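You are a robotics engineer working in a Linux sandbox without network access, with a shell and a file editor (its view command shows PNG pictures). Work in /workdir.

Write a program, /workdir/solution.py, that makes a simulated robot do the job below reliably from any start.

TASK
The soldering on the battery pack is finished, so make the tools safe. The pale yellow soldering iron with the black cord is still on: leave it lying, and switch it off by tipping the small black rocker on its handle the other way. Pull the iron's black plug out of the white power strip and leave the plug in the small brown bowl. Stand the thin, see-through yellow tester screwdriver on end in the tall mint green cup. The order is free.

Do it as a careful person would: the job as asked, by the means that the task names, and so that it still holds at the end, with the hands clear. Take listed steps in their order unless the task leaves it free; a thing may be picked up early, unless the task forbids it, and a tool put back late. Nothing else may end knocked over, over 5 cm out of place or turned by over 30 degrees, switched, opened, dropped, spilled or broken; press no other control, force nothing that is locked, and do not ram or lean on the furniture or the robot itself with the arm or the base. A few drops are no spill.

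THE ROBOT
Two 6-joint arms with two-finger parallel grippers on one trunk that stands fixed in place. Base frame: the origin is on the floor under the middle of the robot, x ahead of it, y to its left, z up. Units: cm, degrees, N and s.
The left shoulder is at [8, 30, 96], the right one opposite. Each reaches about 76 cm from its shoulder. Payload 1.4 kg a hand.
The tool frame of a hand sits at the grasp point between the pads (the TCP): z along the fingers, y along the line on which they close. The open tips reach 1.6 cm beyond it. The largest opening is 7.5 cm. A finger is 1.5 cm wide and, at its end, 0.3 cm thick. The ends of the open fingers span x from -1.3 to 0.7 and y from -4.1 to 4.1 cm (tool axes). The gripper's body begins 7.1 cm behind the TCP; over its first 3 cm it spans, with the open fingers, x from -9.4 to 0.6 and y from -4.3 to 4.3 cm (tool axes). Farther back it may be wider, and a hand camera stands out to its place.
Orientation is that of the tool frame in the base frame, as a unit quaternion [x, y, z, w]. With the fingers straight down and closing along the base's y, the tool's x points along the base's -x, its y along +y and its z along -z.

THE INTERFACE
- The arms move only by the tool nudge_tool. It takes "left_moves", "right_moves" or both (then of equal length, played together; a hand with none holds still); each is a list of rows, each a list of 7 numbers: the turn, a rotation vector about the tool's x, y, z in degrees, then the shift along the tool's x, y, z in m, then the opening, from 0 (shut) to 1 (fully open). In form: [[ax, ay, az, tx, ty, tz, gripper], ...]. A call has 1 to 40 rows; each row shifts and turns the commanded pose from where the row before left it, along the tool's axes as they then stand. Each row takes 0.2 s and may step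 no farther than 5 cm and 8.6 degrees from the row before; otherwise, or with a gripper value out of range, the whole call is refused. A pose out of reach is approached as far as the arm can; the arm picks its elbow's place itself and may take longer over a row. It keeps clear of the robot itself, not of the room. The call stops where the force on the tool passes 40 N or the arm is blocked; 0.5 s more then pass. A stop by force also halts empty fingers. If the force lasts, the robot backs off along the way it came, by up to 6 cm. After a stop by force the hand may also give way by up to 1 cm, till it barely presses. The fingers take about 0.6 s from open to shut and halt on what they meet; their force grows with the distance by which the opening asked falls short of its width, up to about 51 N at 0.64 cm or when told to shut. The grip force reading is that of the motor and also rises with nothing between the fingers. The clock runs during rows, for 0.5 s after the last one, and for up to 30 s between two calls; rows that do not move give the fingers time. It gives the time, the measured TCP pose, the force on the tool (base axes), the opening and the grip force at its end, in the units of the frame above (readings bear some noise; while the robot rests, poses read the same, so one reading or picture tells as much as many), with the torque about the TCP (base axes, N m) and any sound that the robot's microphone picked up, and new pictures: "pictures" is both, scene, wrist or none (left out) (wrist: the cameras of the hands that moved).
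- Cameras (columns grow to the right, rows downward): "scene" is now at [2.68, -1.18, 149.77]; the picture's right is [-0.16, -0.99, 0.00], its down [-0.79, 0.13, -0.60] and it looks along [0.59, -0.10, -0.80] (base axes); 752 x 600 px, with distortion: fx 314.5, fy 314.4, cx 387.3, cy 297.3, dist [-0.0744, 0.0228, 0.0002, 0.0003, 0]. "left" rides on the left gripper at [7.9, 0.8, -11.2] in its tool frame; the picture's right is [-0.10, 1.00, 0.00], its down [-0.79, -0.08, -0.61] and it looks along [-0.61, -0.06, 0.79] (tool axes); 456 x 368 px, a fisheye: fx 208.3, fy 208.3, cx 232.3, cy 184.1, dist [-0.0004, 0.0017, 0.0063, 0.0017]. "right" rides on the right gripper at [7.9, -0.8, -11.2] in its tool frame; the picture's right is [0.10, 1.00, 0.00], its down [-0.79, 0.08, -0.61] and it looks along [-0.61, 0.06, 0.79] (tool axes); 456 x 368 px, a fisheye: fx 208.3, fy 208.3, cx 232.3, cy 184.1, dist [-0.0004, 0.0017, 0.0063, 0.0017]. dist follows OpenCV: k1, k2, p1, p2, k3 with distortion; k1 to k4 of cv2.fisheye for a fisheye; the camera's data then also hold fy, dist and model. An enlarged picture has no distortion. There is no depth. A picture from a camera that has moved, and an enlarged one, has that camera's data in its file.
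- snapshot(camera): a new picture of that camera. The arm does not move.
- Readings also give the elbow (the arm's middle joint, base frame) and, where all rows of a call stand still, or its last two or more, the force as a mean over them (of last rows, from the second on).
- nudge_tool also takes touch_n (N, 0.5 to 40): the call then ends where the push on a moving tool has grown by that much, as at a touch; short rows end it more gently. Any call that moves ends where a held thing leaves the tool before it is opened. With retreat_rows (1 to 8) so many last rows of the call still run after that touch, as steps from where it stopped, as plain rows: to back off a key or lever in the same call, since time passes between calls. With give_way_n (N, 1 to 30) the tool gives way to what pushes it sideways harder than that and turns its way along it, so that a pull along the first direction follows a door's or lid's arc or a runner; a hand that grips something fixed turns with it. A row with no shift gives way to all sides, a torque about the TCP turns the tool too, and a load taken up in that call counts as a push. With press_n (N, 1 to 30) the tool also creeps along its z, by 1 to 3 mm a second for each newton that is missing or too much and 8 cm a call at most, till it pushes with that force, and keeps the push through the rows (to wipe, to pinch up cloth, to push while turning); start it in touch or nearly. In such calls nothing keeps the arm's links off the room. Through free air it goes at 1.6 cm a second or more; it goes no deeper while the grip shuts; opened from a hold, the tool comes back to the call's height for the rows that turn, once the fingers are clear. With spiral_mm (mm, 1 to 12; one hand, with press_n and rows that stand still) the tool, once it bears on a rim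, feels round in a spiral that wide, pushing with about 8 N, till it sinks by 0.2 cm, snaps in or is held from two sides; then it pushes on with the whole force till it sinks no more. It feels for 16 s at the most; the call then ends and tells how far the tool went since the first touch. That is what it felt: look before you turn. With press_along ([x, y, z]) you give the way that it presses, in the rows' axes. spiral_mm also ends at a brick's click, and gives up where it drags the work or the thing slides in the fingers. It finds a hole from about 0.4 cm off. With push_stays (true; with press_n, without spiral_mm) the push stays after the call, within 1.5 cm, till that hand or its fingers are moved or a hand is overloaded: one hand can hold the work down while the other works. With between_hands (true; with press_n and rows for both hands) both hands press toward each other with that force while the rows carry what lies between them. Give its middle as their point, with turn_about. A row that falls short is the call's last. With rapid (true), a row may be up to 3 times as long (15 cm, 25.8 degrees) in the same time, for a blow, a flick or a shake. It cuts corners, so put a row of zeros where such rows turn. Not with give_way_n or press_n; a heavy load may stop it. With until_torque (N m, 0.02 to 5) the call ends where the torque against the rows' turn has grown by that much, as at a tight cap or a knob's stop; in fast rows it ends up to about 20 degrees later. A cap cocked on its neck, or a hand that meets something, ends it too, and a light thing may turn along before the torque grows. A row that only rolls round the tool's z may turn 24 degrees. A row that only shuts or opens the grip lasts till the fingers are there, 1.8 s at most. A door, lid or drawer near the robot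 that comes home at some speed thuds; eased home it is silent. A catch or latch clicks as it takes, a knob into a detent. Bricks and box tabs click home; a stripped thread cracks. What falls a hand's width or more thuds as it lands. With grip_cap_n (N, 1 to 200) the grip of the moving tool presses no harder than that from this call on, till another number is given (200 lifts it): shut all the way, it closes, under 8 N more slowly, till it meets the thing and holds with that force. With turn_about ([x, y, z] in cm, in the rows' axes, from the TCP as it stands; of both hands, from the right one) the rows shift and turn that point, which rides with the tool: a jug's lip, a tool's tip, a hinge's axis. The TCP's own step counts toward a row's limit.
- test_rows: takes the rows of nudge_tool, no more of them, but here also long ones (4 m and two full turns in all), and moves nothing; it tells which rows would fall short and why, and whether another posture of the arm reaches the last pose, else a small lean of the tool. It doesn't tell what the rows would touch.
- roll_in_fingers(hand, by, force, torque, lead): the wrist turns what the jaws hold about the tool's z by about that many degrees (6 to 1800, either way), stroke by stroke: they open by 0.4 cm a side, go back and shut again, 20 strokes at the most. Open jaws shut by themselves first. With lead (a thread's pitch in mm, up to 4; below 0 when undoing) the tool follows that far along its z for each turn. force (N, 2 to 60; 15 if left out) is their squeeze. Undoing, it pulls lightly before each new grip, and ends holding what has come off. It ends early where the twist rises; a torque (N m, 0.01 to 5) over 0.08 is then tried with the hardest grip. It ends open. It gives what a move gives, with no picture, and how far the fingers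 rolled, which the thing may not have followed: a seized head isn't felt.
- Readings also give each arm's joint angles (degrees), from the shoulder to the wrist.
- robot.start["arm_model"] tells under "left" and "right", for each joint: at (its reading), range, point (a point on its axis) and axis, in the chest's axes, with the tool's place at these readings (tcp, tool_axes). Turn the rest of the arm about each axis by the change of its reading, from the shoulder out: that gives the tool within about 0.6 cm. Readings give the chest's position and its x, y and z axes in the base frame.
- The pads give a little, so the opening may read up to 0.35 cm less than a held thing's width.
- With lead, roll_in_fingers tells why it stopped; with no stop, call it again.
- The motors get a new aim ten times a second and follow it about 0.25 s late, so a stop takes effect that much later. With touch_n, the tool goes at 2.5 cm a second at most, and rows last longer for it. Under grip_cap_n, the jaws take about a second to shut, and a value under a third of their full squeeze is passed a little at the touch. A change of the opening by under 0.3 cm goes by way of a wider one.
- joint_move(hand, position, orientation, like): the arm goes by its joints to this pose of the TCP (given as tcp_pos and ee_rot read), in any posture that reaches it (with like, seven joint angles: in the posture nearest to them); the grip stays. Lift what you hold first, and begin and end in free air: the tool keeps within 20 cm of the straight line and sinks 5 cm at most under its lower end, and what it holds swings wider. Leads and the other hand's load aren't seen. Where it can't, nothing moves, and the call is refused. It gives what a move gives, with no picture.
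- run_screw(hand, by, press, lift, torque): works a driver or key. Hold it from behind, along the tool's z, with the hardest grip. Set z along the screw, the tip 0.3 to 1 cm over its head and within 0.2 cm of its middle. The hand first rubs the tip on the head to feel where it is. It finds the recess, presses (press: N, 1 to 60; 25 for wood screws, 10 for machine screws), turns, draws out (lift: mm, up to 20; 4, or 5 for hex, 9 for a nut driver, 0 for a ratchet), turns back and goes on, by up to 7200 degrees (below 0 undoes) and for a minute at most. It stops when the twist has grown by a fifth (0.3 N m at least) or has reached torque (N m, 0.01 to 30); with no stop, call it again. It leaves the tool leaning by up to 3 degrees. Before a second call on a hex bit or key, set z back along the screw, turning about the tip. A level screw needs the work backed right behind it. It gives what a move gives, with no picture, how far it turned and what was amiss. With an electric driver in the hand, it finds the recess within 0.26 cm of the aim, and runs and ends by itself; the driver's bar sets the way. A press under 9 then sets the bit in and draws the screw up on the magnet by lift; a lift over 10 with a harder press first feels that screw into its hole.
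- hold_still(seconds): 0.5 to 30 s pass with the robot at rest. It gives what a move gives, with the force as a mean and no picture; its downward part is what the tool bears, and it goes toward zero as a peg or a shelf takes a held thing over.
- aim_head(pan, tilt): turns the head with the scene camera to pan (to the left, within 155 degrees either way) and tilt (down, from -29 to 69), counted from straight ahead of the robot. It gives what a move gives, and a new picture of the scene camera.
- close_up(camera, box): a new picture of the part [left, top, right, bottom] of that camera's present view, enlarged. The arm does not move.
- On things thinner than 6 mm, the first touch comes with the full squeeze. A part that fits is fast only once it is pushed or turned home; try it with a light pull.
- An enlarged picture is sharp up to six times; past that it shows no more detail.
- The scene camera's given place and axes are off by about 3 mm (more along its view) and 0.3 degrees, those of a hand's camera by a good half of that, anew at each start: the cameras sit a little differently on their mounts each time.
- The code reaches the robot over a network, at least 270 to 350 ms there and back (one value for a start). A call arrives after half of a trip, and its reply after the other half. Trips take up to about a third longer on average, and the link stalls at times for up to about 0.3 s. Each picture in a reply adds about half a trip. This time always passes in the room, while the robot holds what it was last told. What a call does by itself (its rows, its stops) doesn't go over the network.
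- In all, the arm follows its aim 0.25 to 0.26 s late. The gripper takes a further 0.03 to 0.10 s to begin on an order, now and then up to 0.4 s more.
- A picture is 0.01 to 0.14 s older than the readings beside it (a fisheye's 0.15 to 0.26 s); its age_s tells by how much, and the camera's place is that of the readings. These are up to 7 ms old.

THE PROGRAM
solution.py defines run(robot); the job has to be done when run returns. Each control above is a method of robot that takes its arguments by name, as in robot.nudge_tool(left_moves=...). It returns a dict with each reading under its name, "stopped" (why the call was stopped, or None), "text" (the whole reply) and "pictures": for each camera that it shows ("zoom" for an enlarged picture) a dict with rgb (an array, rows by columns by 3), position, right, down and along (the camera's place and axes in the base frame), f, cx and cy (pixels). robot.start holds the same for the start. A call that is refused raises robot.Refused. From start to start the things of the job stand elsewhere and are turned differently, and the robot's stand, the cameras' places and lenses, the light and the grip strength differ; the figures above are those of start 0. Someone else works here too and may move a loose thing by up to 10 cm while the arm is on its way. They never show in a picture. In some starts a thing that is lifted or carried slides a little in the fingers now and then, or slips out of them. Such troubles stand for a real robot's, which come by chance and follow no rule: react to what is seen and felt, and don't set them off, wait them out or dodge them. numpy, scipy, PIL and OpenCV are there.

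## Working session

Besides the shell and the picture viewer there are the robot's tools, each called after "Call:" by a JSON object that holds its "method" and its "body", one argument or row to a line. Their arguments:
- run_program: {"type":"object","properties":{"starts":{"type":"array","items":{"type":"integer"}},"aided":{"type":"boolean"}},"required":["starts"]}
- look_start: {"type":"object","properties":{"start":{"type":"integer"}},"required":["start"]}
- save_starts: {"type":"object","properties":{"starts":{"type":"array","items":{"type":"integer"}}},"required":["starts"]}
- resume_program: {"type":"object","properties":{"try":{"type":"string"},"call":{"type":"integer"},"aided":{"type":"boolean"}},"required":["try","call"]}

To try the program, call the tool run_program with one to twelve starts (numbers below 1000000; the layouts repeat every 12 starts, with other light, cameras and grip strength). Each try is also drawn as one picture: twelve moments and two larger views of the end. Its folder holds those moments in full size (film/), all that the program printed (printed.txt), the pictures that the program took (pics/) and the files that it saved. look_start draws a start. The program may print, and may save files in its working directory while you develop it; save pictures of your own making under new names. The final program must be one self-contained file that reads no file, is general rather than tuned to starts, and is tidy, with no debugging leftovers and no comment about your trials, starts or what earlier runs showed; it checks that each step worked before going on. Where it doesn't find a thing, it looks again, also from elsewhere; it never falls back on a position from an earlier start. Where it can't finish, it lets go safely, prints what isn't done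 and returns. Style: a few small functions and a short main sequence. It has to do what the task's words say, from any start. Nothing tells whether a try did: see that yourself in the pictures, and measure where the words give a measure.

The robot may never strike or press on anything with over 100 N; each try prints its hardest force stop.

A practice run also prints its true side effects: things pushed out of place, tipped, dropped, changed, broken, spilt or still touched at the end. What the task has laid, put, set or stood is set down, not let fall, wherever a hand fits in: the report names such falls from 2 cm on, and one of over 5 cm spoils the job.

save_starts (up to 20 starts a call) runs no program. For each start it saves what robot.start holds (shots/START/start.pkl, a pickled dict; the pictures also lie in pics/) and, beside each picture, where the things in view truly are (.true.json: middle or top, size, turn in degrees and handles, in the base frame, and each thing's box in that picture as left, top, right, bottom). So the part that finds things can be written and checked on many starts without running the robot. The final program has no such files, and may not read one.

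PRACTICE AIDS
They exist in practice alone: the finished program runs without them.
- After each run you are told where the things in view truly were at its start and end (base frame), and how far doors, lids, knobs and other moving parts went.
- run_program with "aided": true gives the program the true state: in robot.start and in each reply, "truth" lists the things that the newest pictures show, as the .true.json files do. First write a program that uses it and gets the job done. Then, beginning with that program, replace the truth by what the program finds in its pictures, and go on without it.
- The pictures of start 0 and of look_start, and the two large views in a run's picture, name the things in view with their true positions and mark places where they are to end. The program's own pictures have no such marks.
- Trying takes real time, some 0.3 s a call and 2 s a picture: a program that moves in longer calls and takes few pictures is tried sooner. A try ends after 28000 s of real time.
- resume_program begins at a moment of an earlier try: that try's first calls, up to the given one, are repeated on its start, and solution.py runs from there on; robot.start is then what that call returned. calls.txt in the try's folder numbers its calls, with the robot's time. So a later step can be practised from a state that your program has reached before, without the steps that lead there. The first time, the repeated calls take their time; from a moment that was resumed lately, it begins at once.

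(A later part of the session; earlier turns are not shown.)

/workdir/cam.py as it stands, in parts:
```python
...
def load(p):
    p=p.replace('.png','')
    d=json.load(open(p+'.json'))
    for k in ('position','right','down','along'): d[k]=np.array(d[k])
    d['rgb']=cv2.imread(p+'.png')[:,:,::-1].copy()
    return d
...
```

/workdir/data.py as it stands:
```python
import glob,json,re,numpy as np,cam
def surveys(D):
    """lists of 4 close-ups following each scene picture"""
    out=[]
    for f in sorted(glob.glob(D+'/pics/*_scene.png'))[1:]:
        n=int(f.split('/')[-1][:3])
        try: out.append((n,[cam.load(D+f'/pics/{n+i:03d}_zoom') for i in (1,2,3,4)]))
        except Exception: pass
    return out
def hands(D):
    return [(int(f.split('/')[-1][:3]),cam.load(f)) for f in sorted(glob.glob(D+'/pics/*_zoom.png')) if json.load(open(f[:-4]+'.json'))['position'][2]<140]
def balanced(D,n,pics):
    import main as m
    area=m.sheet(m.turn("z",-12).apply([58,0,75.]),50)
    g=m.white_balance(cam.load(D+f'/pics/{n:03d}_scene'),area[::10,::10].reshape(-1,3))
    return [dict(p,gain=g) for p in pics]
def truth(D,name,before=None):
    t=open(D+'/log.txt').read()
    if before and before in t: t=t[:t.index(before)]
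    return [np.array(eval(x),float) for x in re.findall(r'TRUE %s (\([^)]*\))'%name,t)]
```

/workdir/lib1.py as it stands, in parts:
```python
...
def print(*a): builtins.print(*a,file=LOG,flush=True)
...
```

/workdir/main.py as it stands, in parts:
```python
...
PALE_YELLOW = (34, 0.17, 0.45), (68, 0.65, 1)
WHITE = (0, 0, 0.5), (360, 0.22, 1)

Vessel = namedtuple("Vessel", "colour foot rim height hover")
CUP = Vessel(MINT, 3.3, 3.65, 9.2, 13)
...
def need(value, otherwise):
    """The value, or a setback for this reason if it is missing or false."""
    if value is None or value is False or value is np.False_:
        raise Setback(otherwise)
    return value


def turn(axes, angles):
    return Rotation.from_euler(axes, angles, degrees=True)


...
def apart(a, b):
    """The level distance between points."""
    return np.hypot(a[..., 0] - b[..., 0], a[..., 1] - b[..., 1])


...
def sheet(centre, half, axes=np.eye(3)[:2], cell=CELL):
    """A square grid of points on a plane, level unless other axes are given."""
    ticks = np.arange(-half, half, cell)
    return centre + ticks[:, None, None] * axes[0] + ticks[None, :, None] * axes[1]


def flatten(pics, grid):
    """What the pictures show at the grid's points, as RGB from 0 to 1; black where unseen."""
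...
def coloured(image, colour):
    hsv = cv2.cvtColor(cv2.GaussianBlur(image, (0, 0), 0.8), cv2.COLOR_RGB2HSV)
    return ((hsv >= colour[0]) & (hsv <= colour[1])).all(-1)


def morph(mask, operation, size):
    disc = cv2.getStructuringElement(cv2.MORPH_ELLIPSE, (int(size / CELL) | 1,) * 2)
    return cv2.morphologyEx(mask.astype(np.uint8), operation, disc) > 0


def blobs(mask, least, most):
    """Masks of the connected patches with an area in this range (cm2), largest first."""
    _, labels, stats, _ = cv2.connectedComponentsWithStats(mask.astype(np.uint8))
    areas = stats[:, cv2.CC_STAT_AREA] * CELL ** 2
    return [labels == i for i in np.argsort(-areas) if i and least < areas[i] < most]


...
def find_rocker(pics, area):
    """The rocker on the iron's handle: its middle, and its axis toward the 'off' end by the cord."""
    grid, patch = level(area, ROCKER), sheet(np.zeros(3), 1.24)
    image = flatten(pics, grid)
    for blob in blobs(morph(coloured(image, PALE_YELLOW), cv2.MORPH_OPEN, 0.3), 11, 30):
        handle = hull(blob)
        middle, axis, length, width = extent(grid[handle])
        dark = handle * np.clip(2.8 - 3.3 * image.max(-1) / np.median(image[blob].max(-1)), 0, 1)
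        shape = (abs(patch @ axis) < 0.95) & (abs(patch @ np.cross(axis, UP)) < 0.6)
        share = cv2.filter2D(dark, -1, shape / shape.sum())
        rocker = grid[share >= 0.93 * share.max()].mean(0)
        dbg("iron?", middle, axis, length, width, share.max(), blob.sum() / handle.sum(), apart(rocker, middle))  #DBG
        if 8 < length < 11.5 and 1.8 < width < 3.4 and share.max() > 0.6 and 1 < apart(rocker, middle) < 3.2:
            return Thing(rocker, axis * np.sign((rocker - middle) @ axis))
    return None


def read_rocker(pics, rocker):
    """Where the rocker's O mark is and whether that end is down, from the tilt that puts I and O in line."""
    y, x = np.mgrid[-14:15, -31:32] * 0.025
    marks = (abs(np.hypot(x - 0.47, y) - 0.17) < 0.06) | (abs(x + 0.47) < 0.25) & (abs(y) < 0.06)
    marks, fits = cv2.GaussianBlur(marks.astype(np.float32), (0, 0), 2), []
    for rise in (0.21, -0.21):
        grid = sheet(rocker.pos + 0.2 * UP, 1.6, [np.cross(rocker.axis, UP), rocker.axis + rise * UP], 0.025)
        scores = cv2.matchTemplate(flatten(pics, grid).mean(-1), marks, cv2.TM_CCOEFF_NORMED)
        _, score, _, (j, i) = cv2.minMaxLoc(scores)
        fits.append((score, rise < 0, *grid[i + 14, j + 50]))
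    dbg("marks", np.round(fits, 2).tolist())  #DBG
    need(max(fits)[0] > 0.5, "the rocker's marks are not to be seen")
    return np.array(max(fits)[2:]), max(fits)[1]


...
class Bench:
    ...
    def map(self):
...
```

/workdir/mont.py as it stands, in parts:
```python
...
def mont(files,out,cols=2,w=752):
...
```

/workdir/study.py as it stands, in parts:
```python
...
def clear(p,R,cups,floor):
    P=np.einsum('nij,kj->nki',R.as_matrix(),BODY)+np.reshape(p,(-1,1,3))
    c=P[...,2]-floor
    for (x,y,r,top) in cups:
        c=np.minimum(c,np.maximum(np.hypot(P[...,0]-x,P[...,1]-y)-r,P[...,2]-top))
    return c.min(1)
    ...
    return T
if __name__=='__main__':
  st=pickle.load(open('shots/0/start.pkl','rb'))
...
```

View /workdir/pics/a.png

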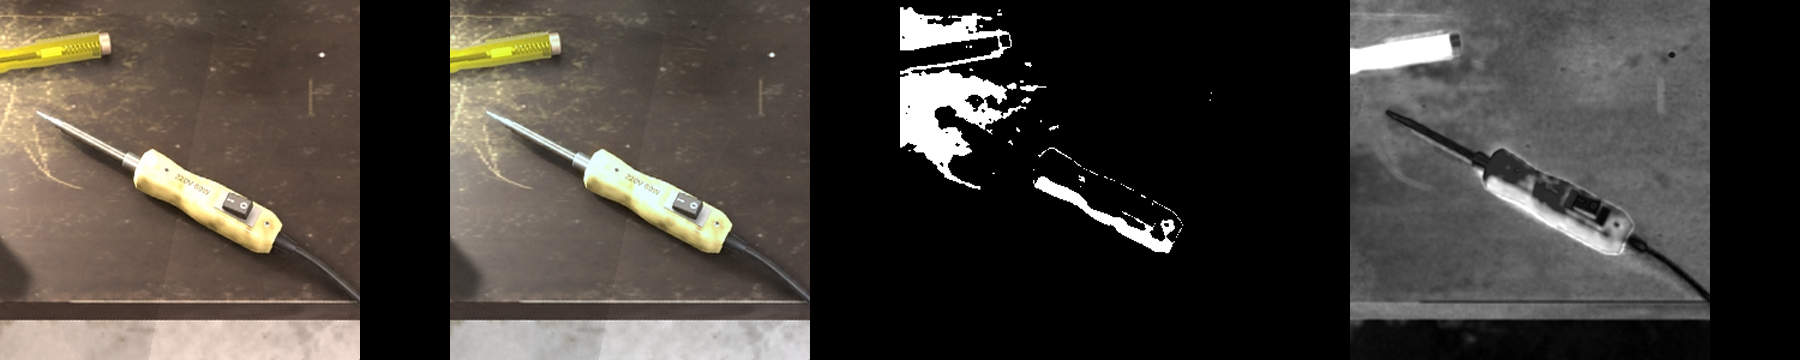

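Call:
{"method": "save_starts", "body": {
  "starts": [6000,6001,6002,6003,6004,6005,6006,6007,6008,6009,6010,6011,6012,6013,6014,6015,6016,6017,6018,6019]
}}

```text
shots/6000: start.pkl, pics/000_scene.true.json, pics/000_right.true.json, pics/000_left.true.json
shots/6001: start.pkl, pics/000_scene.true.json, pics/000_right.true.json, pics/000_left.true.json
shots/6002: start.pkl, pics/000_scene.true.json, pics/000_right.true.json, pics/000_left.true.json
shots/6003: start.pkl, pics/000_scene.true.json, pics/000_right.true.json, pics/000_left.true.json
shots/6004: start.pkl, pics/000_scene.true.json, pics/000_right.true.json, pics/000_left.true.json
shots/6005: start.pkl, pics/000_scene.true.json, pics/000_right.true.json, pics/000_left.true.json
shots/6006: start.pkl, pics/000_scene.true.json, pics/000_right.true.json, pics/000_left.true.json
shots/6007: start.pkl, pics/000_scene.true.json, pics/000_right.true.json, pics/000_left.true.json
shots/6008: start.pkl, pics/000_scene.true.json, pics/000_right.true.json, pics/000_left.true.json
shots/6009: start.pkl, pics/000_scene.true.json, pics/000_right.true.json, pics/000_left.true.json
shots/6010: start.pkl, pics/000_scene.true.json, pics/000_right.true.json, pics/000_left.true.json
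shots/6011: start.pkl, pics/000_scene.true.json, pics/000_right.true.json, pics/000_left.true.json
shots/6012: start.pkl, pics/000_scene.true.json, pics/000_right.true.json, pics/000_left.true.json
shots/6013: start.pkl, pics/000_scene.true.json, pics/000_right.true.json, pics/000_left.true.json
shots/6014: start.pkl, pics/000_scene.true.json, pics/000_right.true.json, pics/000_left.true.json
shots/6015: start.pkl, pics/000_scene.true.json, pics/000_right.true.json, pics/000_left.true.json
shots/6016: start.pkl, pics/000_scene.true.json, pics/000_right.true.json, pics/000_left.true.json
shots/6017: start.pkl, pics/000_scene.true.json, pics/000_right.true.json, pics/000_left.true.json
shots/6018: start.pkl, pics/000_scene.true.json, pics/000_right.true.json, pics/000_left.true.json
shots/6019: start.pkl, pics/000_scene.true.json, pics/000_right.true.json, pics/000_left.true.json
```

```bash
cd /workdir; ls shots | wc -l; ls shots/6000 shots/6000/pics; cat cam.py | head -20; cat shots/6000/pics/000_scene.json; cat runs/026_start5023/pics/005_zoom.json
```

```text
72
shots/6000:
pics
start.pkl

shots/6000/pics:
000_left.json
000_left.png
000_left.true.json
000_right.json
000_right.png
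000_right.true.json
000_scene.json
000_scene.png
000_scene.true.json
import numpy as np, cv2, json
def load(p):
    p=p.replace('.png','')
    d=json.load(open(p+'.json'))
    for k in ('position','right','down','along'): d[k]=np.array(d[k])
    d['rgb']=cv2.imread(p+'.png')[:,:,::-1].copy()
    return d
def project(pic,p):
    d=np.asarray(p,float)-pic['position']
    x,y,z=d@pic['right'],d@pic['down'],d@pic['along']
    r=np.hypot(x,y)+1e-9
    if pic.get('model')=='fisheye':
        t=np.arctan2(r,z); k=pic['dist']
        s=t*(1+k[0]*t**2+k[1]*t**4+k[2]*t**6+k[3]*t**8)/r
    else:
        z=np.maximum(z,1e-3)
        k=pic.get('dist',[0,0]); r2=(r/z)**2
        s=(1+k[0]*r2+k[1]*r2*r2)/z
    return np.stack([pic['f']*x*s+pic['cx'],pic.get('fy',pic['f'])*y*s+pic['cy']],-1)
def topview(pic,c,half,res=0.05,z=75):
{"position": [1.83, -2.06, 149.04], "right": [-0.3043, -0.9526, 0.0], "down": [-0.8187, 0.2615, -0.5113], "along": [0.487, -0.1556, -0.8594], "f": 406.1, "cx": 387.3, "cy": 297.3, "fy": 406.0, "dist": [-0.0744, 0.0228, 0.0002, 0.0003, 0], "model": "radial", "age_s": 0.013}{"position": [2.75, -1.58, 149.96], "right": [-0.2092, -0.9779, 0.0], "down": [-0.7696, 0.1647, -0.6169], "along": [0.6033, -0.1291, -0.787], "f": 1403.2, "cx": 762.1, "cy": 455.5, "age_s": 0.106}
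```

Call:
{"method": "save_starts", "body": {
  "starts": [6020,6021,6022,6023,6024,6025,6026,6027,6028,6029,6030,6031,6032,6033,6034,6035,6036,6037,6038,6039]
}}

```text
shots/6020: start.pkl, pics/000_scene.true.json, pics/000_right.true.json, pics/000_left.true.json
shots/6021: start.pkl, pics/000_scene.true.json, pics/000_right.true.json, pics/000_left.true.json
shots/6022: start.pkl, pics/000_scene.true.json, pics/000_right.true.json, pics/000_left.true.json
shots/6023: start.pkl, pics/000_scene.true.json, pics/000_right.true.json, pics/000_left.true.json
shots/6024: start.pkl, pics/000_scene.true.json, pics/000_right.true.json, pics/000_left.true.json
shots/6025: start.pkl, pics/000_scene.true.json, pics/000_right.true.json, pics/000_left.true.json
shots/6026: start.pkl, pics/000_scene.true.json, pics/000_right.true.json, pics/000_left.true.json
shots/6027: start.pkl, pics/000_scene.true.json, pics/000_right.true.json, pics/000_left.true.json
shots/6028: start.pkl, pics/000_scene.true.json, pics/000_right.true.json, pics/000_left.true.json
shots/6029: start.pkl, pics/000_scene.true.json, pics/000_right.true.json, pics/000_left.true.json
shots/6030: start.pkl, pics/000_scene.true.json, pics/000_right.true.json, pics/000_left.true.json
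shots/6031: start.pkl, pics/000_scene.true.json, pics/000_right.true.json, pics/000_left.true.json
shots/6032: start.pkl, pics/000_scene.true.json, pics/000_right.true.json, pics/000_left.true.json
shots/6033: start.pkl, pics/000_scene.true.json, pics/000_right.true.json, pics/000_left.true.json
shots/6034: start.pkl, pics/000_scene.true.json, pics/000_right.true.json, pics/000_left.true.json
shots/6035: start.pkl, pics/000_scene.true.json, pics/000_right.true.json, pics/000_left.true.json
shots/6036: start.pkl, pics/000_scene.true.json, pics/000_right.true.json, pics/000_left.true.json
shots/6037: start.pkl, pics/000_scene.true.json, pics/000_right.true.json, pics/000_left.true.json
shots/6038: start.pkl, pics/000_scene.true.json, pics/000_right.true.json, pics/000_left.true.json
shots/6039: start.pkl, pics/000_scene.true.json, pics/000_right.true.json, pics/000_left.true.json
```

Call:
{"method": "save_starts", "body": {
  "starts": [6040,6041,6042,6043,6044,6045,6046,6047,6048,6049,6050,6051,6052,6053,6054,6055,6056,6057,6058,6059]
}}

```text
shots/6040: start.pkl, pics/000_scene.true.json, pics/000_right.true.json, pics/000_left.true.json
shots/6041: start.pkl, pics/000_scene.true.json, pics/000_right.true.json, pics/000_left.true.json
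shots/6042: start.pkl, pics/000_scene.true.json, pics/000_right.true.json, pics/000_left.true.json
shots/6043: start.pkl, pics/000_scene.true.json, pics/000_right.true.json, pics/000_left.true.json
shots/6044: start.pkl, pics/000_scene.true.json, pics/000_right.true.json, pics/000_left.true.json
shots/6045: start.pkl, pics/000_scene.true.json, pics/000_right.true.json, pics/000_left.true.json
shots/6046: start.pkl, pics/000_scene.true.json, pics/000_right.true.json, pics/000_left.true.json
shots/6047: start.pkl, pics/000_scene.true.json, pics/000_right.true.json, pics/000_left.true.json
shots/6048: start.pkl, pics/000_scene.true.json, pics/000_right.true.json, pics/000_left.true.json
shots/6049: start.pkl, pics/000_scene.true.json, pics/000_right.true.json, pics/000_left.true.json
shots/6050: start.pkl, pics/000_scene.true.json, pics/000_right.true.json, pics/000_left.true.json
shots/6051: start.pkl, pics/000_scene.true.json, pics/000_right.true.json, pics/000_left.true.json
shots/6052: start.pkl, pics/000_scene.true.json, pics/000_right.true.json, pics/000_left.true.json
shots/6053: start.pkl, pics/000_scene.true.json, pics/000_right.true.json, pics/000_left.true.json
shots/6054: start.pkl, pics/000_scene.true.json, pics/000_right.true.json, pics/000_left.true.json
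shots/6055: start.pkl, pics/000_scene.true.json, pics/000_right.true.json, pics/000_left.true.json
shots/6056: start.pkl, pics/000_scene.true.json, pics/000_right.true.json, pics/000_left.true.json
shots/6057: start.pkl, pics/000_scene.true.json, pics/000_right.true.json, pics/000_left.true.json
shots/6058: start.pkl, pics/000_scene.true.json, pics/000_right.true.json, pics/000_left.true.json
shots/6059: start.pkl, pics/000_scene.true.json, pics/000_right.true.json, pics/000_left.true.json
```

Call:
{"method": "save_starts", "body": {
  "starts": [6060,6061,6062,6063,6064,6065,6066,6067,6068,6069,6070,6071,6072,6073,6074,6075,6076,6077,6078,6079]
}}

```text
shots/6060: start.pkl, pics/000_scene.true.json, pics/000_right.true.json, pics/000_left.true.json
shots/6061: start.pkl, pics/000_scene.true.json, pics/000_right.true.json, pics/000_left.true.json
shots/6062: start.pkl, pics/000_scene.true.json, pics/000_right.true.json, pics/000_left.true.json
shots/6063: start.pkl, pics/000_scene.true.json, pics/000_right.true.json, pics/000_left.true.json
shots/6064: start.pkl, pics/000_scene.true.json, pics/000_right.true.json, pics/000_left.true.json
shots/6065: start.pkl, pics/000_scene.true.json, pics/000_right.true.json, pics/000_left.true.json
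shots/6066: start.pkl, pics/000_scene.true.json, pics/000_right.true.json, pics/000_left.true.json
shots/6067: start.pkl, pics/000_scene.true.json, pics/000_right.true.json, pics/000_left.true.json
shots/6068: start.pkl, pics/000_scene.true.json, pics/000_right.true.json, pics/000_left.true.json
shots/6069: start.pkl, pics/000_scene.true.json, pics/000_right.true.json, pics/000_left.true.json
shots/6070: start.pkl, pics/000_scene.true.json, pics/000_right.true.json, pics/000_left.true.json
shots/6071: start.pkl, pics/000_scene.true.json, pics/000_right.true.json, pics/000_left.true.json
shots/6072: start.pkl, pics/000_scene.true.json, pics/000_right.true.json, pics/000_left.true.json
shots/6073: start.pkl, pics/000_scene.true.json, pics/000_right.true.json, pics/000_left.true.json
shots/6074: start.pkl, pics/000_scene.true.json, pics/000_right.true.json, pics/000_left.true.json
shots/6075: start.pkl, pics/000_scene.true.json, pics/000_right.true.json, pics/000_left.true.json
shots/6076: start.pkl, pics/000_scene.true.json, pics/000_right.true.json, pics/000_left.true.json
shots/6077: start.pkl, pics/000_scene.true.json, pics/000_right.true.json, pics/000_left.true.json
shots/6078: start.pkl, pics/000_scene.true.json, pics/000_right.true.json, pics/000_left.true.json
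shots/6079: start.pkl, pics/000_scene.true.json, pics/000_right.true.json, pics/000_left.true.json
```

Call:
{"method": "save_starts", "body": {
  "starts": [6080,6081,6082,6083,6084,6085,6086,6087,6088,6089,6090,6091,6092,6093,6094,6095,6096,6097,6098,6099]
}}

```text
shots/6080: start.pkl, pics/000_scene.true.json, pics/000_right.true.json, pics/000_left.true.json
shots/6081: start.pkl, pics/000_scene.true.json, pics/000_right.true.json, pics/000_left.true.json
shots/6082: start.pkl, pics/000_scene.true.json, pics/000_right.true.json, pics/000_left.true.json
shots/6083: start.pkl, pics/000_scene.true.json, pics/000_right.true.json, pics/000_left.true.json
shots/6084: start.pkl, pics/000_scene.true.json, pics/000_right.true.json, pics/000_left.true.json
shots/6085: start.pkl, pics/000_scene.true.json, pics/000_right.true.json, pics/000_left.true.json
shots/6086: start.pkl, pics/000_scene.true.json, pics/000_right.true.json, pics/000_left.true.json
shots/6087: start.pkl, pics/000_scene.true.json, pics/000_right.true.json, pics/000_left.true.json
shots/6088: start.pkl, pics/000_scene.true.json, pics/000_right.true.json, pics/000_left.true.json
shots/6089: start.pkl, pics/000_scene.true.json, pics/000_right.true.json, pics/000_left.true.json
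shots/6090: start.pkl, pics/000_scene.true.json, pics/000_right.true.json, pics/000_left.true.json
shots/6091: start.pkl, pics/000_scene.true.json, pics/000_right.true.json, pics/000_left.true.json
shots/6092: start.pkl, pics/000_scene.true.json, pics/000_right.true.json, pics/000_left.true.json
shots/6093: start.pkl, pics/000_scene.true.json, pics/000_right.true.json, pics/000_left.true.json
shots/6094: start.pkl, pics/000_scene.true.json, pics/000_right.true.json, pics/000_left.true.json
shots/6095: start.pkl, pics/000_scene.true.json, pics/000_right.true.json, pics/000_left.true.json
shots/6096: start.pkl, pics/000_scene.true.json, pics/000_right.true.json, pics/000_left.true.json
shots/6097: start.pkl, pics/000_scene.true.json, pics/000_right.true.json, pics/000_left.true.json
shots/6098: start.pkl, pics/000_scene.true.json, pics/000_right.true.json, pics/000_left.true.json
shots/6099: start.pkl, pics/000_scene.true.json, pics/000_right.true.json, pics/000_left.true.json
```

Call:
{"method": "save_starts", "body": {
  "starts": [6100,6101,6102,6103,6104,6105,6106,6107,6108,6109,6110,6111,6112,6113,6114,6115,6116,6117,6118,6119]
}}

```text
shots/6100: start.pkl, pics/000_scene.true.json, pics/000_right.true.json, pics/000_left.true.json
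shots/6101: start.pkl, pics/000_scene.true.json, pics/000_right.true.json, pics/000_left.true.json
shots/6102: start.pkl, pics/000_scene.true.json, pics/000_right.true.json, pics/000_left.true.json
shots/6103: start.pkl, pics/000_scene.true.json, pics/000_right.true.json, pics/000_left.true.json
shots/6104: start.pkl, pics/000_scene.true.json, pics/000_right.true.json, pics/000_left.true.json
shots/6105: start.pkl, pics/000_scene.true.json, pics/000_right.true.json, pics/000_left.true.json
shots/6106: start.pkl, pics/000_scene.true.json, pics/000_right.true.json, pics/000_left.true.json
shots/6107: start.pkl, pics/000_scene.true.json, pics/000_right.true.json, pics/000_left.true.json
shots/6108: start.pkl, pics/000_scene.true.json, pics/000_right.true.json, pics/000_left.true.json
shots/6109: start.pkl, pics/000_scene.true.json, pics/000_right.true.json, pics/000_left.true.json
shots/6110: start.pkl, pics/000_scene.true.json, pics/000_right.true.json, pics/000_left.true.json
shots/6111: start.pkl, pics/000_scene.true.json, pics/000_right.true.json, pics/000_left.true.json
shots/6112: start.pkl, pics/000_scene.true.json, pics/000_right.true.json, pics/000_left.true.json
shots/6113: start.pkl, pics/000_scene.true.json, pics/000_right.true.json, pics/000_left.true.json
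shots/6114: start.pkl, pics/000_scene.true.json, pics/000_right.true.json, pics/000_left.true.json
shots/6115: start.pkl, pics/000_scene.true.json, pics/000_right.true.json, pics/000_left.true.json
shots/6116: start.pkl, pics/000_scene.true.json, pics/000_right.true.json, pics/000_left.true.json
shots/6117: start.pkl, pics/000_scene.true.json, pics/000_right.true.json, pics/000_left.true.json
shots/6118: start.pkl, pics/000_scene.true.json, pics/000_right.true.json, pics/000_left.true.json
shots/6119: start.pkl, pics/000_scene.true.json, pics/000_right.true.json, pics/000_left.true.json
```

Call:
{"method": "save_starts", "body": {
  "starts": [6120,6121,6122,6123,6124,6125,6126,6127,6128,6129,6130,6131,6132,6133,6134,6135,6136,6137,6138,5023]
}}

```text
shots/6120: start.pkl, pics/000_scene.true.json, pics/000_right.true.json, pics/000_left.true.json
shots/6121: start.pkl, pics/000_scene.true.json, pics/000_right.true.json, pics/000_left.true.json
shots/6122: start.pkl, pics/000_scene.true.json, pics/000_right.true.json, pics/000_left.true.json
shots/6123: start.pkl, pics/000_scene.true.json, pics/000_right.true.json, pics/000_left.true.json
shots/6124: start.pkl, pics/000_scene.true.json, pics/000_right.true.json, pics/000_left.true.json
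shots/6125: start.pkl, pics/000_scene.true.json, pics/000_right.true.json, pics/000_left.true.json
shots/6126: start.pkl, pics/000_scene.true.json, pics/000_right.true.json, pics/000_left.true.json
shots/6127: start.pkl, pics/000_scene.true.json, pics/000_right.true.json, pics/000_left.true.json
shots/6128: start.pkl, pics/000_scene.true.json, pics/000_right.true.json, pics/000_left.true.json
shots/6129: start.pkl, pics/000_scene.true.json, pics/000_right.true.json, pics/000_left.true.json
shots/6130: start.pkl, pics/000_scene.true.json, pics/000_right.true.json, pics/000_left.true.json
shots/6131: start.pkl, pics/000_scene.true.json, pics/000_right.true.json, pics/000_left.true.json
shots/6132: start.pkl, pics/000_scene.true.json, pics/000_right.true.json, pics/000_left.true.json
shots/6133: start.pkl, pics/000_scene.true.json, pics/000_right.true.json, pics/000_left.true.json
shots/6134: start.pkl, pics/000_scene.true.json, pics/000_right.true.json, pics/000_left.true.json
shots/6135: start.pkl, pics/000_scene.true.json, pics/000_right.true.json, pics/000_left.true.json
shots/6136: start.pkl, pics/000_scene.true.json, pics/000_right.true.json, pics/000_left.true.json
shots/6137: start.pkl, pics/000_scene.true.json, pics/000_right.true.json, pics/000_left.true.json
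shots/6138: start.pkl, pics/000_scene.true.json, pics/000_right.true.json, pics/000_left.true.json
shots/5023: start.pkl, pics/000_scene.true.json, pics/000_right.true.json, pics/000_left.true.json
```

```bash
cd /workdir && cat > t13.py <<'E'
# brightness and colour of the start pictures
import cam, main as m, numpy as np, glob, json, cv2, mont, pickle
np.set_printoptions(precision=2,suppress=True,linewidth=200)
area=m.sheet(m.turn("z",-12).apply([58,0,75.]),50)[::10,::10].reshape(-1,3)
R=[]
for d in sorted(glob.glob('shots/*'),key=lambda s:int(s[6:])):
    p=cam.load(d+'/pics/000_scene'); T={t['name']:t for t in json.load(open(d+'/pics/000_scene.true.json'))['things']}
    seen=m.flatten([p],area[None])[0]; wood=np.median(seen[seen.all(-1)],0)
    h=[]
    for side in('right','left'):
        q=cam.load(d+f'/pics/000_{side}'); s=m.flatten([q],area[None])[0]; h.append(np.median(s[s.all(-1)],0) if s.all(-1).any() else np.zeros(3))
    v=np.full(3,np.nan)
    if 'iron switch' in T:
        c=np.array(T['iron switch']['centre']); ax=np.array([0.47,0.88,0])
        v=np.median(m.flatten([p],(c+np.linspace(2,5.5,12)[:,None]*ax-[0,0,.3])[None])[0],0)
    R.append((int(d[6:]),*wood,*v,*h[0],*h[1]))
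R=np.array(R); np.save('light.npy',R)
print(np.nanpercentile(R[:,1:],[0,2,10,50,90,98,100],axis=0))
print('5023',R[R[:,0]==5023])
f=lambda key,n=8:[int(x) for x in R[np.argsort(key)[:n],0]]
print('iron bright',f(-np.nan_to_num(R[:,6]),14), np.sort(np.nan_to_num(R[:,6]))[::-1][:14]); print('iron dark',f(np.nan_to_num(R[:,5],nan=9)))
print('wood bright',f(-R[:,2])); print('wood dark',f(R[:,2]))
print('warm',f(R[:,3]/R[:,1])); print('cold',f(-R[:,3]/R[:,1]))
print('rhand bright',f(-R[:,8])); print('rhand dark',f(R[:,8]))
E
python3 t13.py
```

```text
[[0.11 0.11 0.11 0.22 0.18 0.13 0.15 0.15 0.15 0.13 0.11 0.09]
 [0.14 0.13 0.12 0.62 0.59 0.4  0.17 0.17 0.17 0.14 0.12 0.12]
 [0.16 0.15 0.14 0.71 0.66 0.46 0.19 0.18 0.19 0.15 0.14 0.13]
 [0.19 0.17 0.16 0.84 0.8  0.57 0.23 0.23 0.23 0.18 0.17 0.16]
 [0.23 0.21 0.2  0.96 0.92 0.67 0.29 0.28 0.29 0.23 0.2  0.2 ]
 [0.25 0.24 0.22 1.   0.98 0.75 0.31 0.31 0.32 0.25 0.24 0.23]
 [0.29 0.25 0.24 1.   0.99 0.79 0.36 0.36 0.35 0.27 0.26 0.25]]
5023 [[5023.      0.29    0.24    0.21    0.99    0.96    0.71    0.31    0.3     0.3     0.27    0.26    0.25]]
iron bright [46, 6117, 6094, 43, 6037, 6093, 51, 42, 44, 6008, 6048, 5023, 6075, 21] [0.79 0.78 0.75 0.75 0.75 0.73 0.73 0.72 0.71 0.71 0.71 0.71 0.71 0.71]
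iron dark [6046, 6089, 6079, 6028, 6112, 11, 6136, 6111]
wood bright [6093, 5023, 6117, 46, 21, 6105, 6037, 6010]
wood dark [6079, 6112, 6023, 6028, 23, 36, 6136, 35]
warm [6104, 5023, 6025, 6077, 50, 6072, 1, 37]
cold [46, 6117, 6040, 11, 6059, 48, 16, 6019]
rhand bright [18, 6093, 9, 6026, 51, 6014, 6081, 43]
rhand dark [6136, 6064, 35, 6016, 40, 6035, 6040, 6073]
```

```bash
cd /workdir && python3 - <<'E'
import glob,re,numpy as np
np.set_printoptions(precision=2,suppress=True,linewidth=200)
T=[];F=[];M=[]
for f in sorted(glob.glob('runs/01[3-9]*/log.txt')+glob.glob('runs/02*/log.txt')):
    for l in open(f):
        m=re.match(r'iron\? \[(.*?)\] \[(.*?)\] (.*)',l)
        if m:
            p=np.array(m[1].split(),float); v=np.array(m[3].split(),float)
            (T if p[0]<45 and -14<p[1]<4 else F).append(np.r_[p[:2],v])
        if l.startswith('marks'):
            a=eval(l[6:]); M.append((max(a[0][0],a[1][0]),min(a[0][0],a[1][0]),abs(a[0][0]-a[1][0])))
T,F,M=map(np.array,(T,F,M))
print(len(T),np.percentile(T[:,2:],[0,2,50,98,100],axis=0)); print(len(F)); 
ok=F[(F[:,2]>7)&(F[:,2]<12.5)&(F[:,3]<3.8)]; print(ok[np.argsort(-ok[:,5])][:8])
print(len(M),np.percentile(M,[0,2,50,98,100],axis=0))
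E
```

```text
203 [[ 9.43  2.13  0.65  0.54  1.78]
 [ 9.59  2.22  0.78  0.57  1.84]
 [10.05  2.66  0.89  0.74  2.04]
 [10.27  2.88  0.93  0.78  2.23]
 [10.37  2.92  0.95  0.79  2.29]]
74
[[105.12  28.74   9.6    3.07   0.11   0.83   3.48]
 [105.13  28.86   9.68   2.98   0.13   0.82   3.56]
 [105.01  28.8    8.53   2.93   0.12   0.77   3.11]
 [ 92.95  -9.81   8.68   2.78   0.83   0.7    1.21]
 [ 49.3   55.37   7.06   3.26   0.99   0.7    1.35]
 [ 96.28 -14.71   8.42   2.77   0.82   0.67   1.24]
 [ 98.11 -14.46   8.73   2.82   0.83   0.67   1.26]
 [ 41.79  12.88  11.15   3.03   0.3    0.64   1.64]]
177 [[0.39 0.26 0.  ]
 [0.55 0.49 0.03]
 [0.93 0.56 0.37]
 [0.98 0.69 0.44]
 [0.98 0.8  0.45]]
```

```bash
cd /workdir && nproc; grep -H '^marks' runs/01[3-9]*/log.txt runs/02*/log.txt | python3 -c "
import sys
for l in sys.stdin:
    f,r=l.split(':marks '); a=eval(r); b=max(a)
    if b[0]<0.85: print(f[5:17],b,min(a)[0])
"; grep -h "iron plug middle" -r runs/*/calls.txt | head -1; ls runs/026_start5023; python3 - <<'E'
import json
for s in range(12):
    T={}
    for k in (s,s+12,s+24,s+36,6000+s,6012+s):
        for c in ('scene','right','left'):
            for t in json.load(open(f'/workdir/shots/{k}/pics/000_{c}.true.json'))['things']: T[t['name']]=t
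    print(s,[T[n]['centre'][:2] if n in T else None for n in('iron switch','iron plug','brown scrap bowl','mint pen cup','neon mains tester')],T['neon mains tester']['yaw'])
E
```

```text
2
014_start132 [0.81, 0.0, 34.9, -6.97, 77.71] 0.76
014_start139 [0.39, 1.0, 52.86, 1.24, 77.45] 0.26
015_start145 [0.76, 1.0, 30.48, -6.35, 77.59] 0.75
015_start145 [0.74, 1.0, 30.4, -6.57, 77.56] 0.47
015_start145 [0.73, 1.0, 30.41, -6.56, 77.56] 0.47
015_start153 [0.8, 1.0, 40.54, -6.84, 77.64] 0.8
017_start166 [0.83, 0.0, 35.23, -7.0, 77.7] 0.68
018_start179 [0.51, 0.0, 96.02, -6.37, 77.87] 0.47
019_start180 [0.51, 1.0, 93.87, -9.27, 77.57] 0.51
019_start186 [0.74, 0.0, 40.0, -11.85, 77.67] 0.67
019_start187 [0.56, 0.0, 98.52, -15.21, 77.85] 0.52
023_start210 [0.54, 0.0, 100.42, -14.88, 77.88] 0.53
023_start215 [0.78, 0.0, 35.38, -2.42, 77.7] 0.65
calls.txt
film
film.png
pics
printed.txt
solution.py
0 [[35.5, -6.4], [69.5, -40.5], [61.3, -20.1], [54.3, -7.7], [47.3, 8.1]] -85.0
1 [[30.5, -6.4], [64.5, -40.5], [57.7, -29.6], [46.7, -10.6], [41.3, 9.4]] -81.0
2 [[35.5, -6.4], [69.5, -40.5], [55.2, -32.5], [55.0, -11.6], [46.3, 9.4]] -81.0
3 [[35.5, -6.4], [69.5, -40.5], [69.2, -29.9], [54.5, -17.6], [46.3, 9.4]] -81.0
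4 [[35.5, -1.4], [69.5, -35.5], [67.6, -21.4], [56.2, -2.5], [46.3, 14.4]] -81.0
5 [[35.5, -6.4], [69.5, -40.5], [56.8, -24.0], [59.8, -11.5], [46.3, 9.4]] -81.0
6 [[40.5, -11.4], [74.5, -45.5], [74.0, -36.5], [61.6, -22.5], [53.3, 5.5]] -84.0
7 [[40.5, -11.4], [74.5, -45.5], [63.7, -31.9], [59.7, -11.4], [51.3, 4.4]] -81.0
8 [[30.5, -6.4], [64.5, -40.5], [59.2, -27.6], [54.0, -15.7], [41.3, 9.4]] -81.0
9 [[40.5, -6.4], [74.5, -40.5], [58.7, -32.1], [63.6, -7.8], [51.3, 9.4]] -81.0
10 [[35.5, -6.4], [69.5, -40.5], [64.9, -31.5], [57.1, -7.8], [47.8, 6.8]] -99.0
11 [[35.5, -1.4], [69.5, -35.5], [55.4, -17.9], [62.0, -2.2], [47.6, 14.3]] -89.0
```

```bash
cd /workdir && cat > rk.py <<'E'
# rocker finder on all saved surveys
import data, main as m, numpy as np, glob, sys, cv2, mont, re, pickle, os
from multiprocessing import Pool
np.set_printoptions(precision=2,suppress=True,linewidth=200)
LOG=[]
m.dbg=lambda *a: LOG.append(a); m.dbgimg=lambda *a:None
cv2.setNumThreads(1)
SW={0:(35.5,-6.4),1:(30.5,-6.4),2:(35.5,-6.4),3:(35.5,-6.4),4:(35.5,-1.4),5:(35.5,-6.4),6:(40.5,-11.4),7:(40.5,-11.4),8:(30.5,-6.4),9:(40.5,-6.4),10:(35.5,-6.4),11:(35.5,-1.4)}
area=m.sheet(m.turn("z",-12).apply([58,0,75.]),50)
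def runs():
    return [D for D in sorted(glob.glob('runs/*')) if int(D[5:8])>=13 and int(D[5:8]) not in (20,21,24,25)]
def true(D): return np.r_[SW[int(D.split('start')[1])%12],77.45]
def work(D):
    out=[]
    S=data.surveys(D)
    for n,pics in ([S[0],S[-1]] if S else []):
        pics=data.balanced(D,n,pics); LOG.clear()
        r=m.find_rocker(pics,area); sc=None
        if r is not None:
            try: m.read_rocker(pics,r)
            except m.Setback: pass
            sc=[a for a in LOG if a[0]=='marks'][-1][1]
        err=None if r is None else m.apart(r.pos,true(D))
        im=(np.clip(m.flatten(pics,m.sheet(true(D)+[1,2,0],7,cell=0.04))[::-1,::-1,::-1],0,1)*255).astype(np.uint8)
        out.append((D,n,err,sc,im))
    return out
if __name__=='__main__':
    R=[x for o in Pool(2).map(work,runs()) for x in o]; ims=[]
    for D,n,err,sc,im in R:
        if err is None or err>1.2 or max(sc)[0]<0.8 or max(sc)[0]-min(sc)[0]<0.15:
            print(D[5:],n,err and round(err,2),sc and [s[0] for s in sc]); im=im.copy(); cv2.putText(im,f'{D[5:]} {n}',(2,14),0,0.5,(0,0,255)); ims.append(im)
    print(len(R),len(ims))
    if ims: mont.mont(ims[:24],'pics/a.png',6,350)
E
time python3 rk.py
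```

```text
014_start138 35 58.13 [0.54, 0.5]
014_start139 4 58.18 [0.5, 0.49]
014_start139 29 58.2 [0.64, 0.57]
017_start166 76 0.46 [0.83, 0.68]
018_start179 6 59.39 [0.53, 0.47]
018_start179 81 59.4 [0.51, 0.47]
019_start180 4 58.67 [0.51, 0.52]
019_start180 82 58.67 [0.51, 0.51]
019_start182 85 1.2 [0.93, 0.66]
019_start185 94 None None
019_start186 84 0.7 [0.74, 0.67]
019_start187 4 56.93 [0.49, 0.54]
019_start187 100 57.04 [0.56, 0.52]
023_start210 4 58.86 [0.44, 0.54]
023_start210 89 58.86 [0.54, 0.53]
023_start215 117 0.74 [0.78, 0.65]
026_start5023 4 58.74 [0.58, 0.52]
026_start5023 92 58.74 [0.54, 0.51]
026_start5026 100 0.24 [0.48, 0.79]
192 19
real	1m35.018s
user	2m48.226s
sys	0m6.693s
```

View /workdir/pics/a.png

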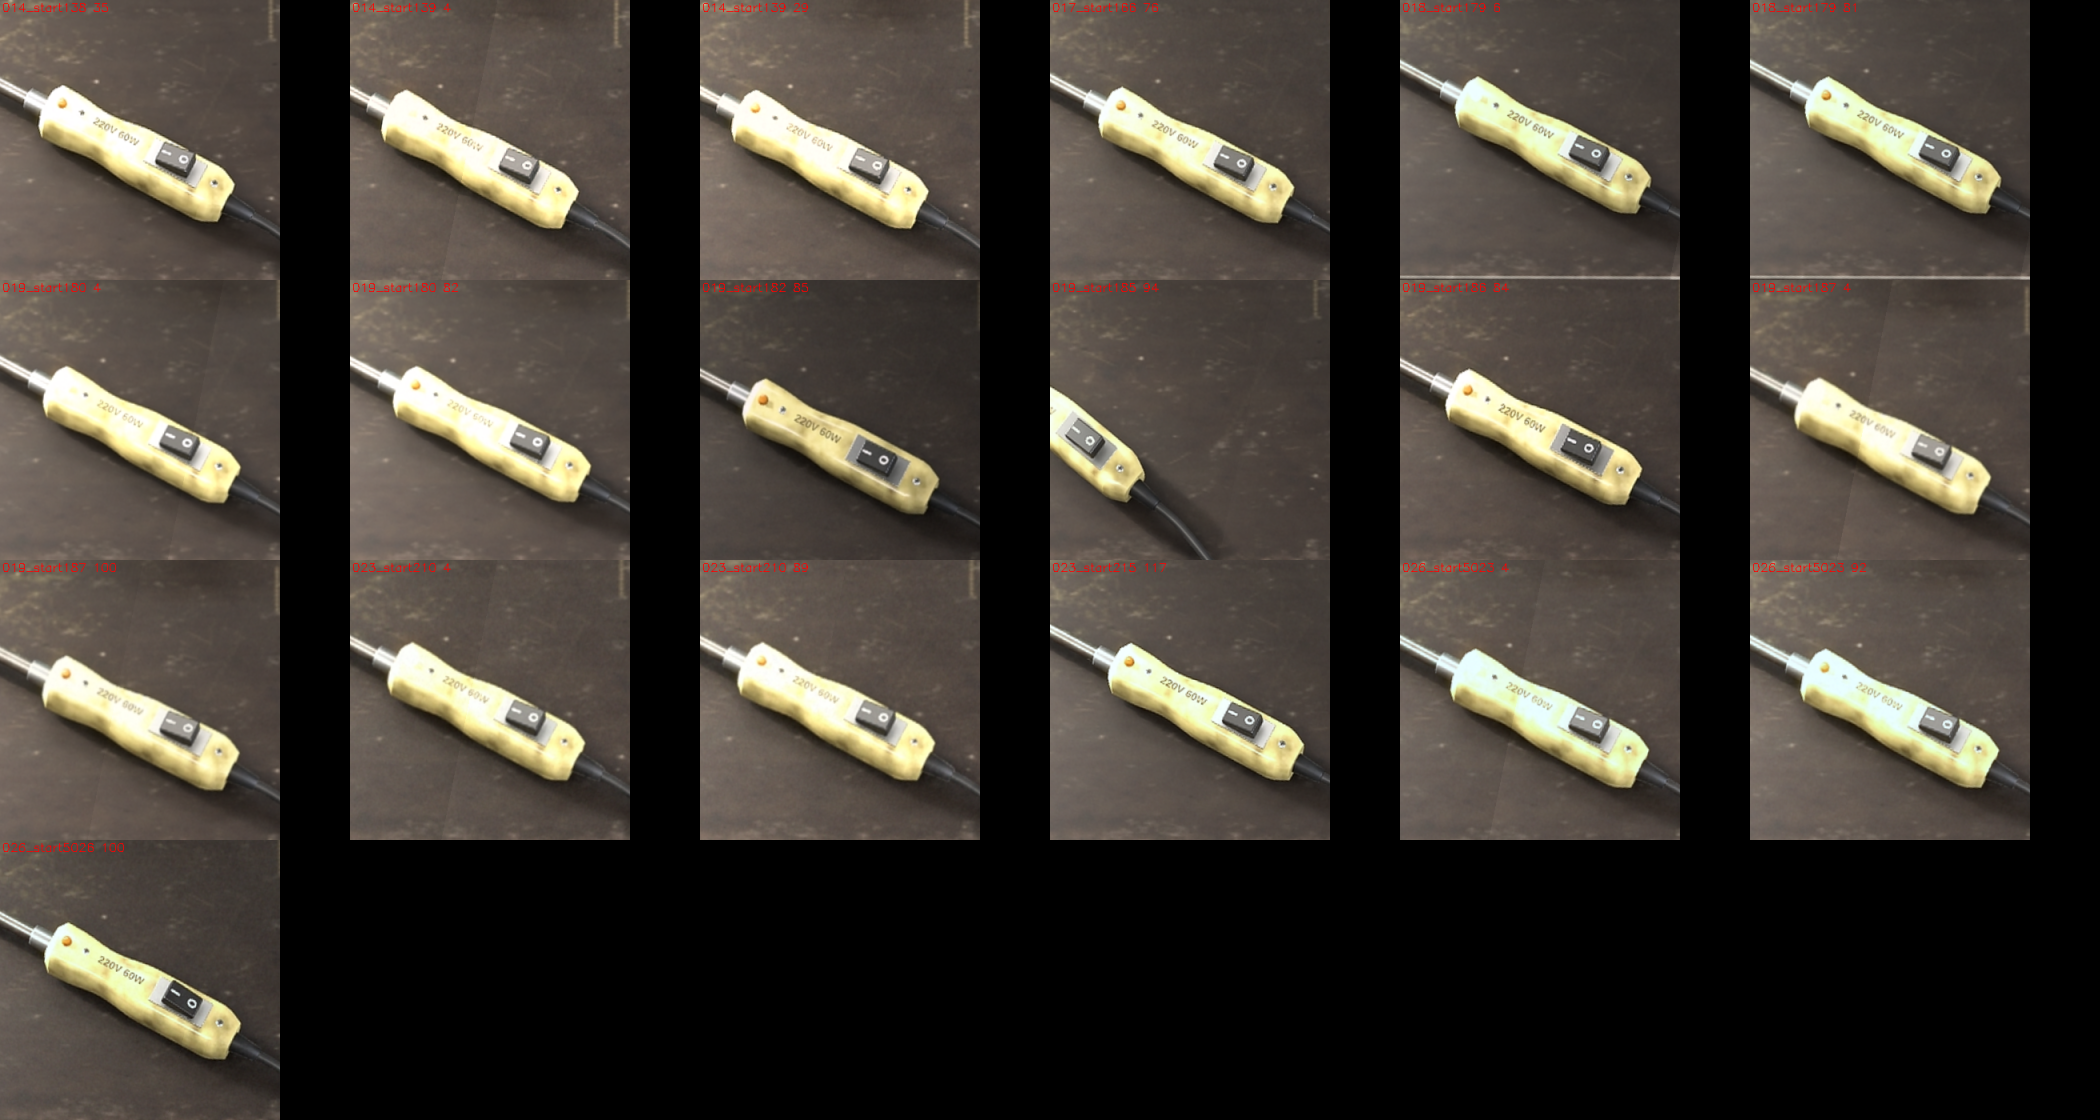

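```bash
cd /workdir && python3 - <<'E'
s=open('main.py').read()
def rep(a,b,n=1):
    global s
    assert s.count(a)==n,(a,s.count(a))
    s=s.replace(a,b)
rep('''WHITE = (0, 0, 0.5), (360, 0.22, 1)
''','''WHITE = (0, 0, 0.5), (360, 0.22, 1)
OVEREXPOSED = (0, 0, 0.88), (360, 0.65, 1)
''')
rep('''    for blob in blobs(morph(coloured(image, PALE_YELLOW), cv2.MORPH_OPEN, 0.3), 11, 30):
''','''    pale = coloured(image, PALE_YELLOW) | coloured(image, OVEREXPOSED)
    for blob in blobs(morph(pale, cv2.MORPH_OPEN, 0.3), 11, 32):
''')
rep("if 8 < length < 11.5 and 1.8 < width < 3.4 and share.max() > 0.6 and 1 < apart(rocker, middle) < 3.2:","if 9 < length < 12 and 1.8 < width < 3.4 and share.max() > 0.6 and 1.5 < apart(rocker, middle) < 3.2:")
rep('need(max(fits)[0] > 0.5, "the rocker','need(max(fits)[0] > 0.65, "the rocker')
open('main.py','w').write(s)
E
python3 rk.py
```

```text
014_start139 29 None None
019_start180 4 None None
019_start180 82 None None
019_start185 94 None None
023_start210 89 52.12 [0.34, 0.33]
026_start5023 4 51.57 [0.33, 0.36]
026_start5023 92 51.57 [0.34, 0.37]
192 7
```

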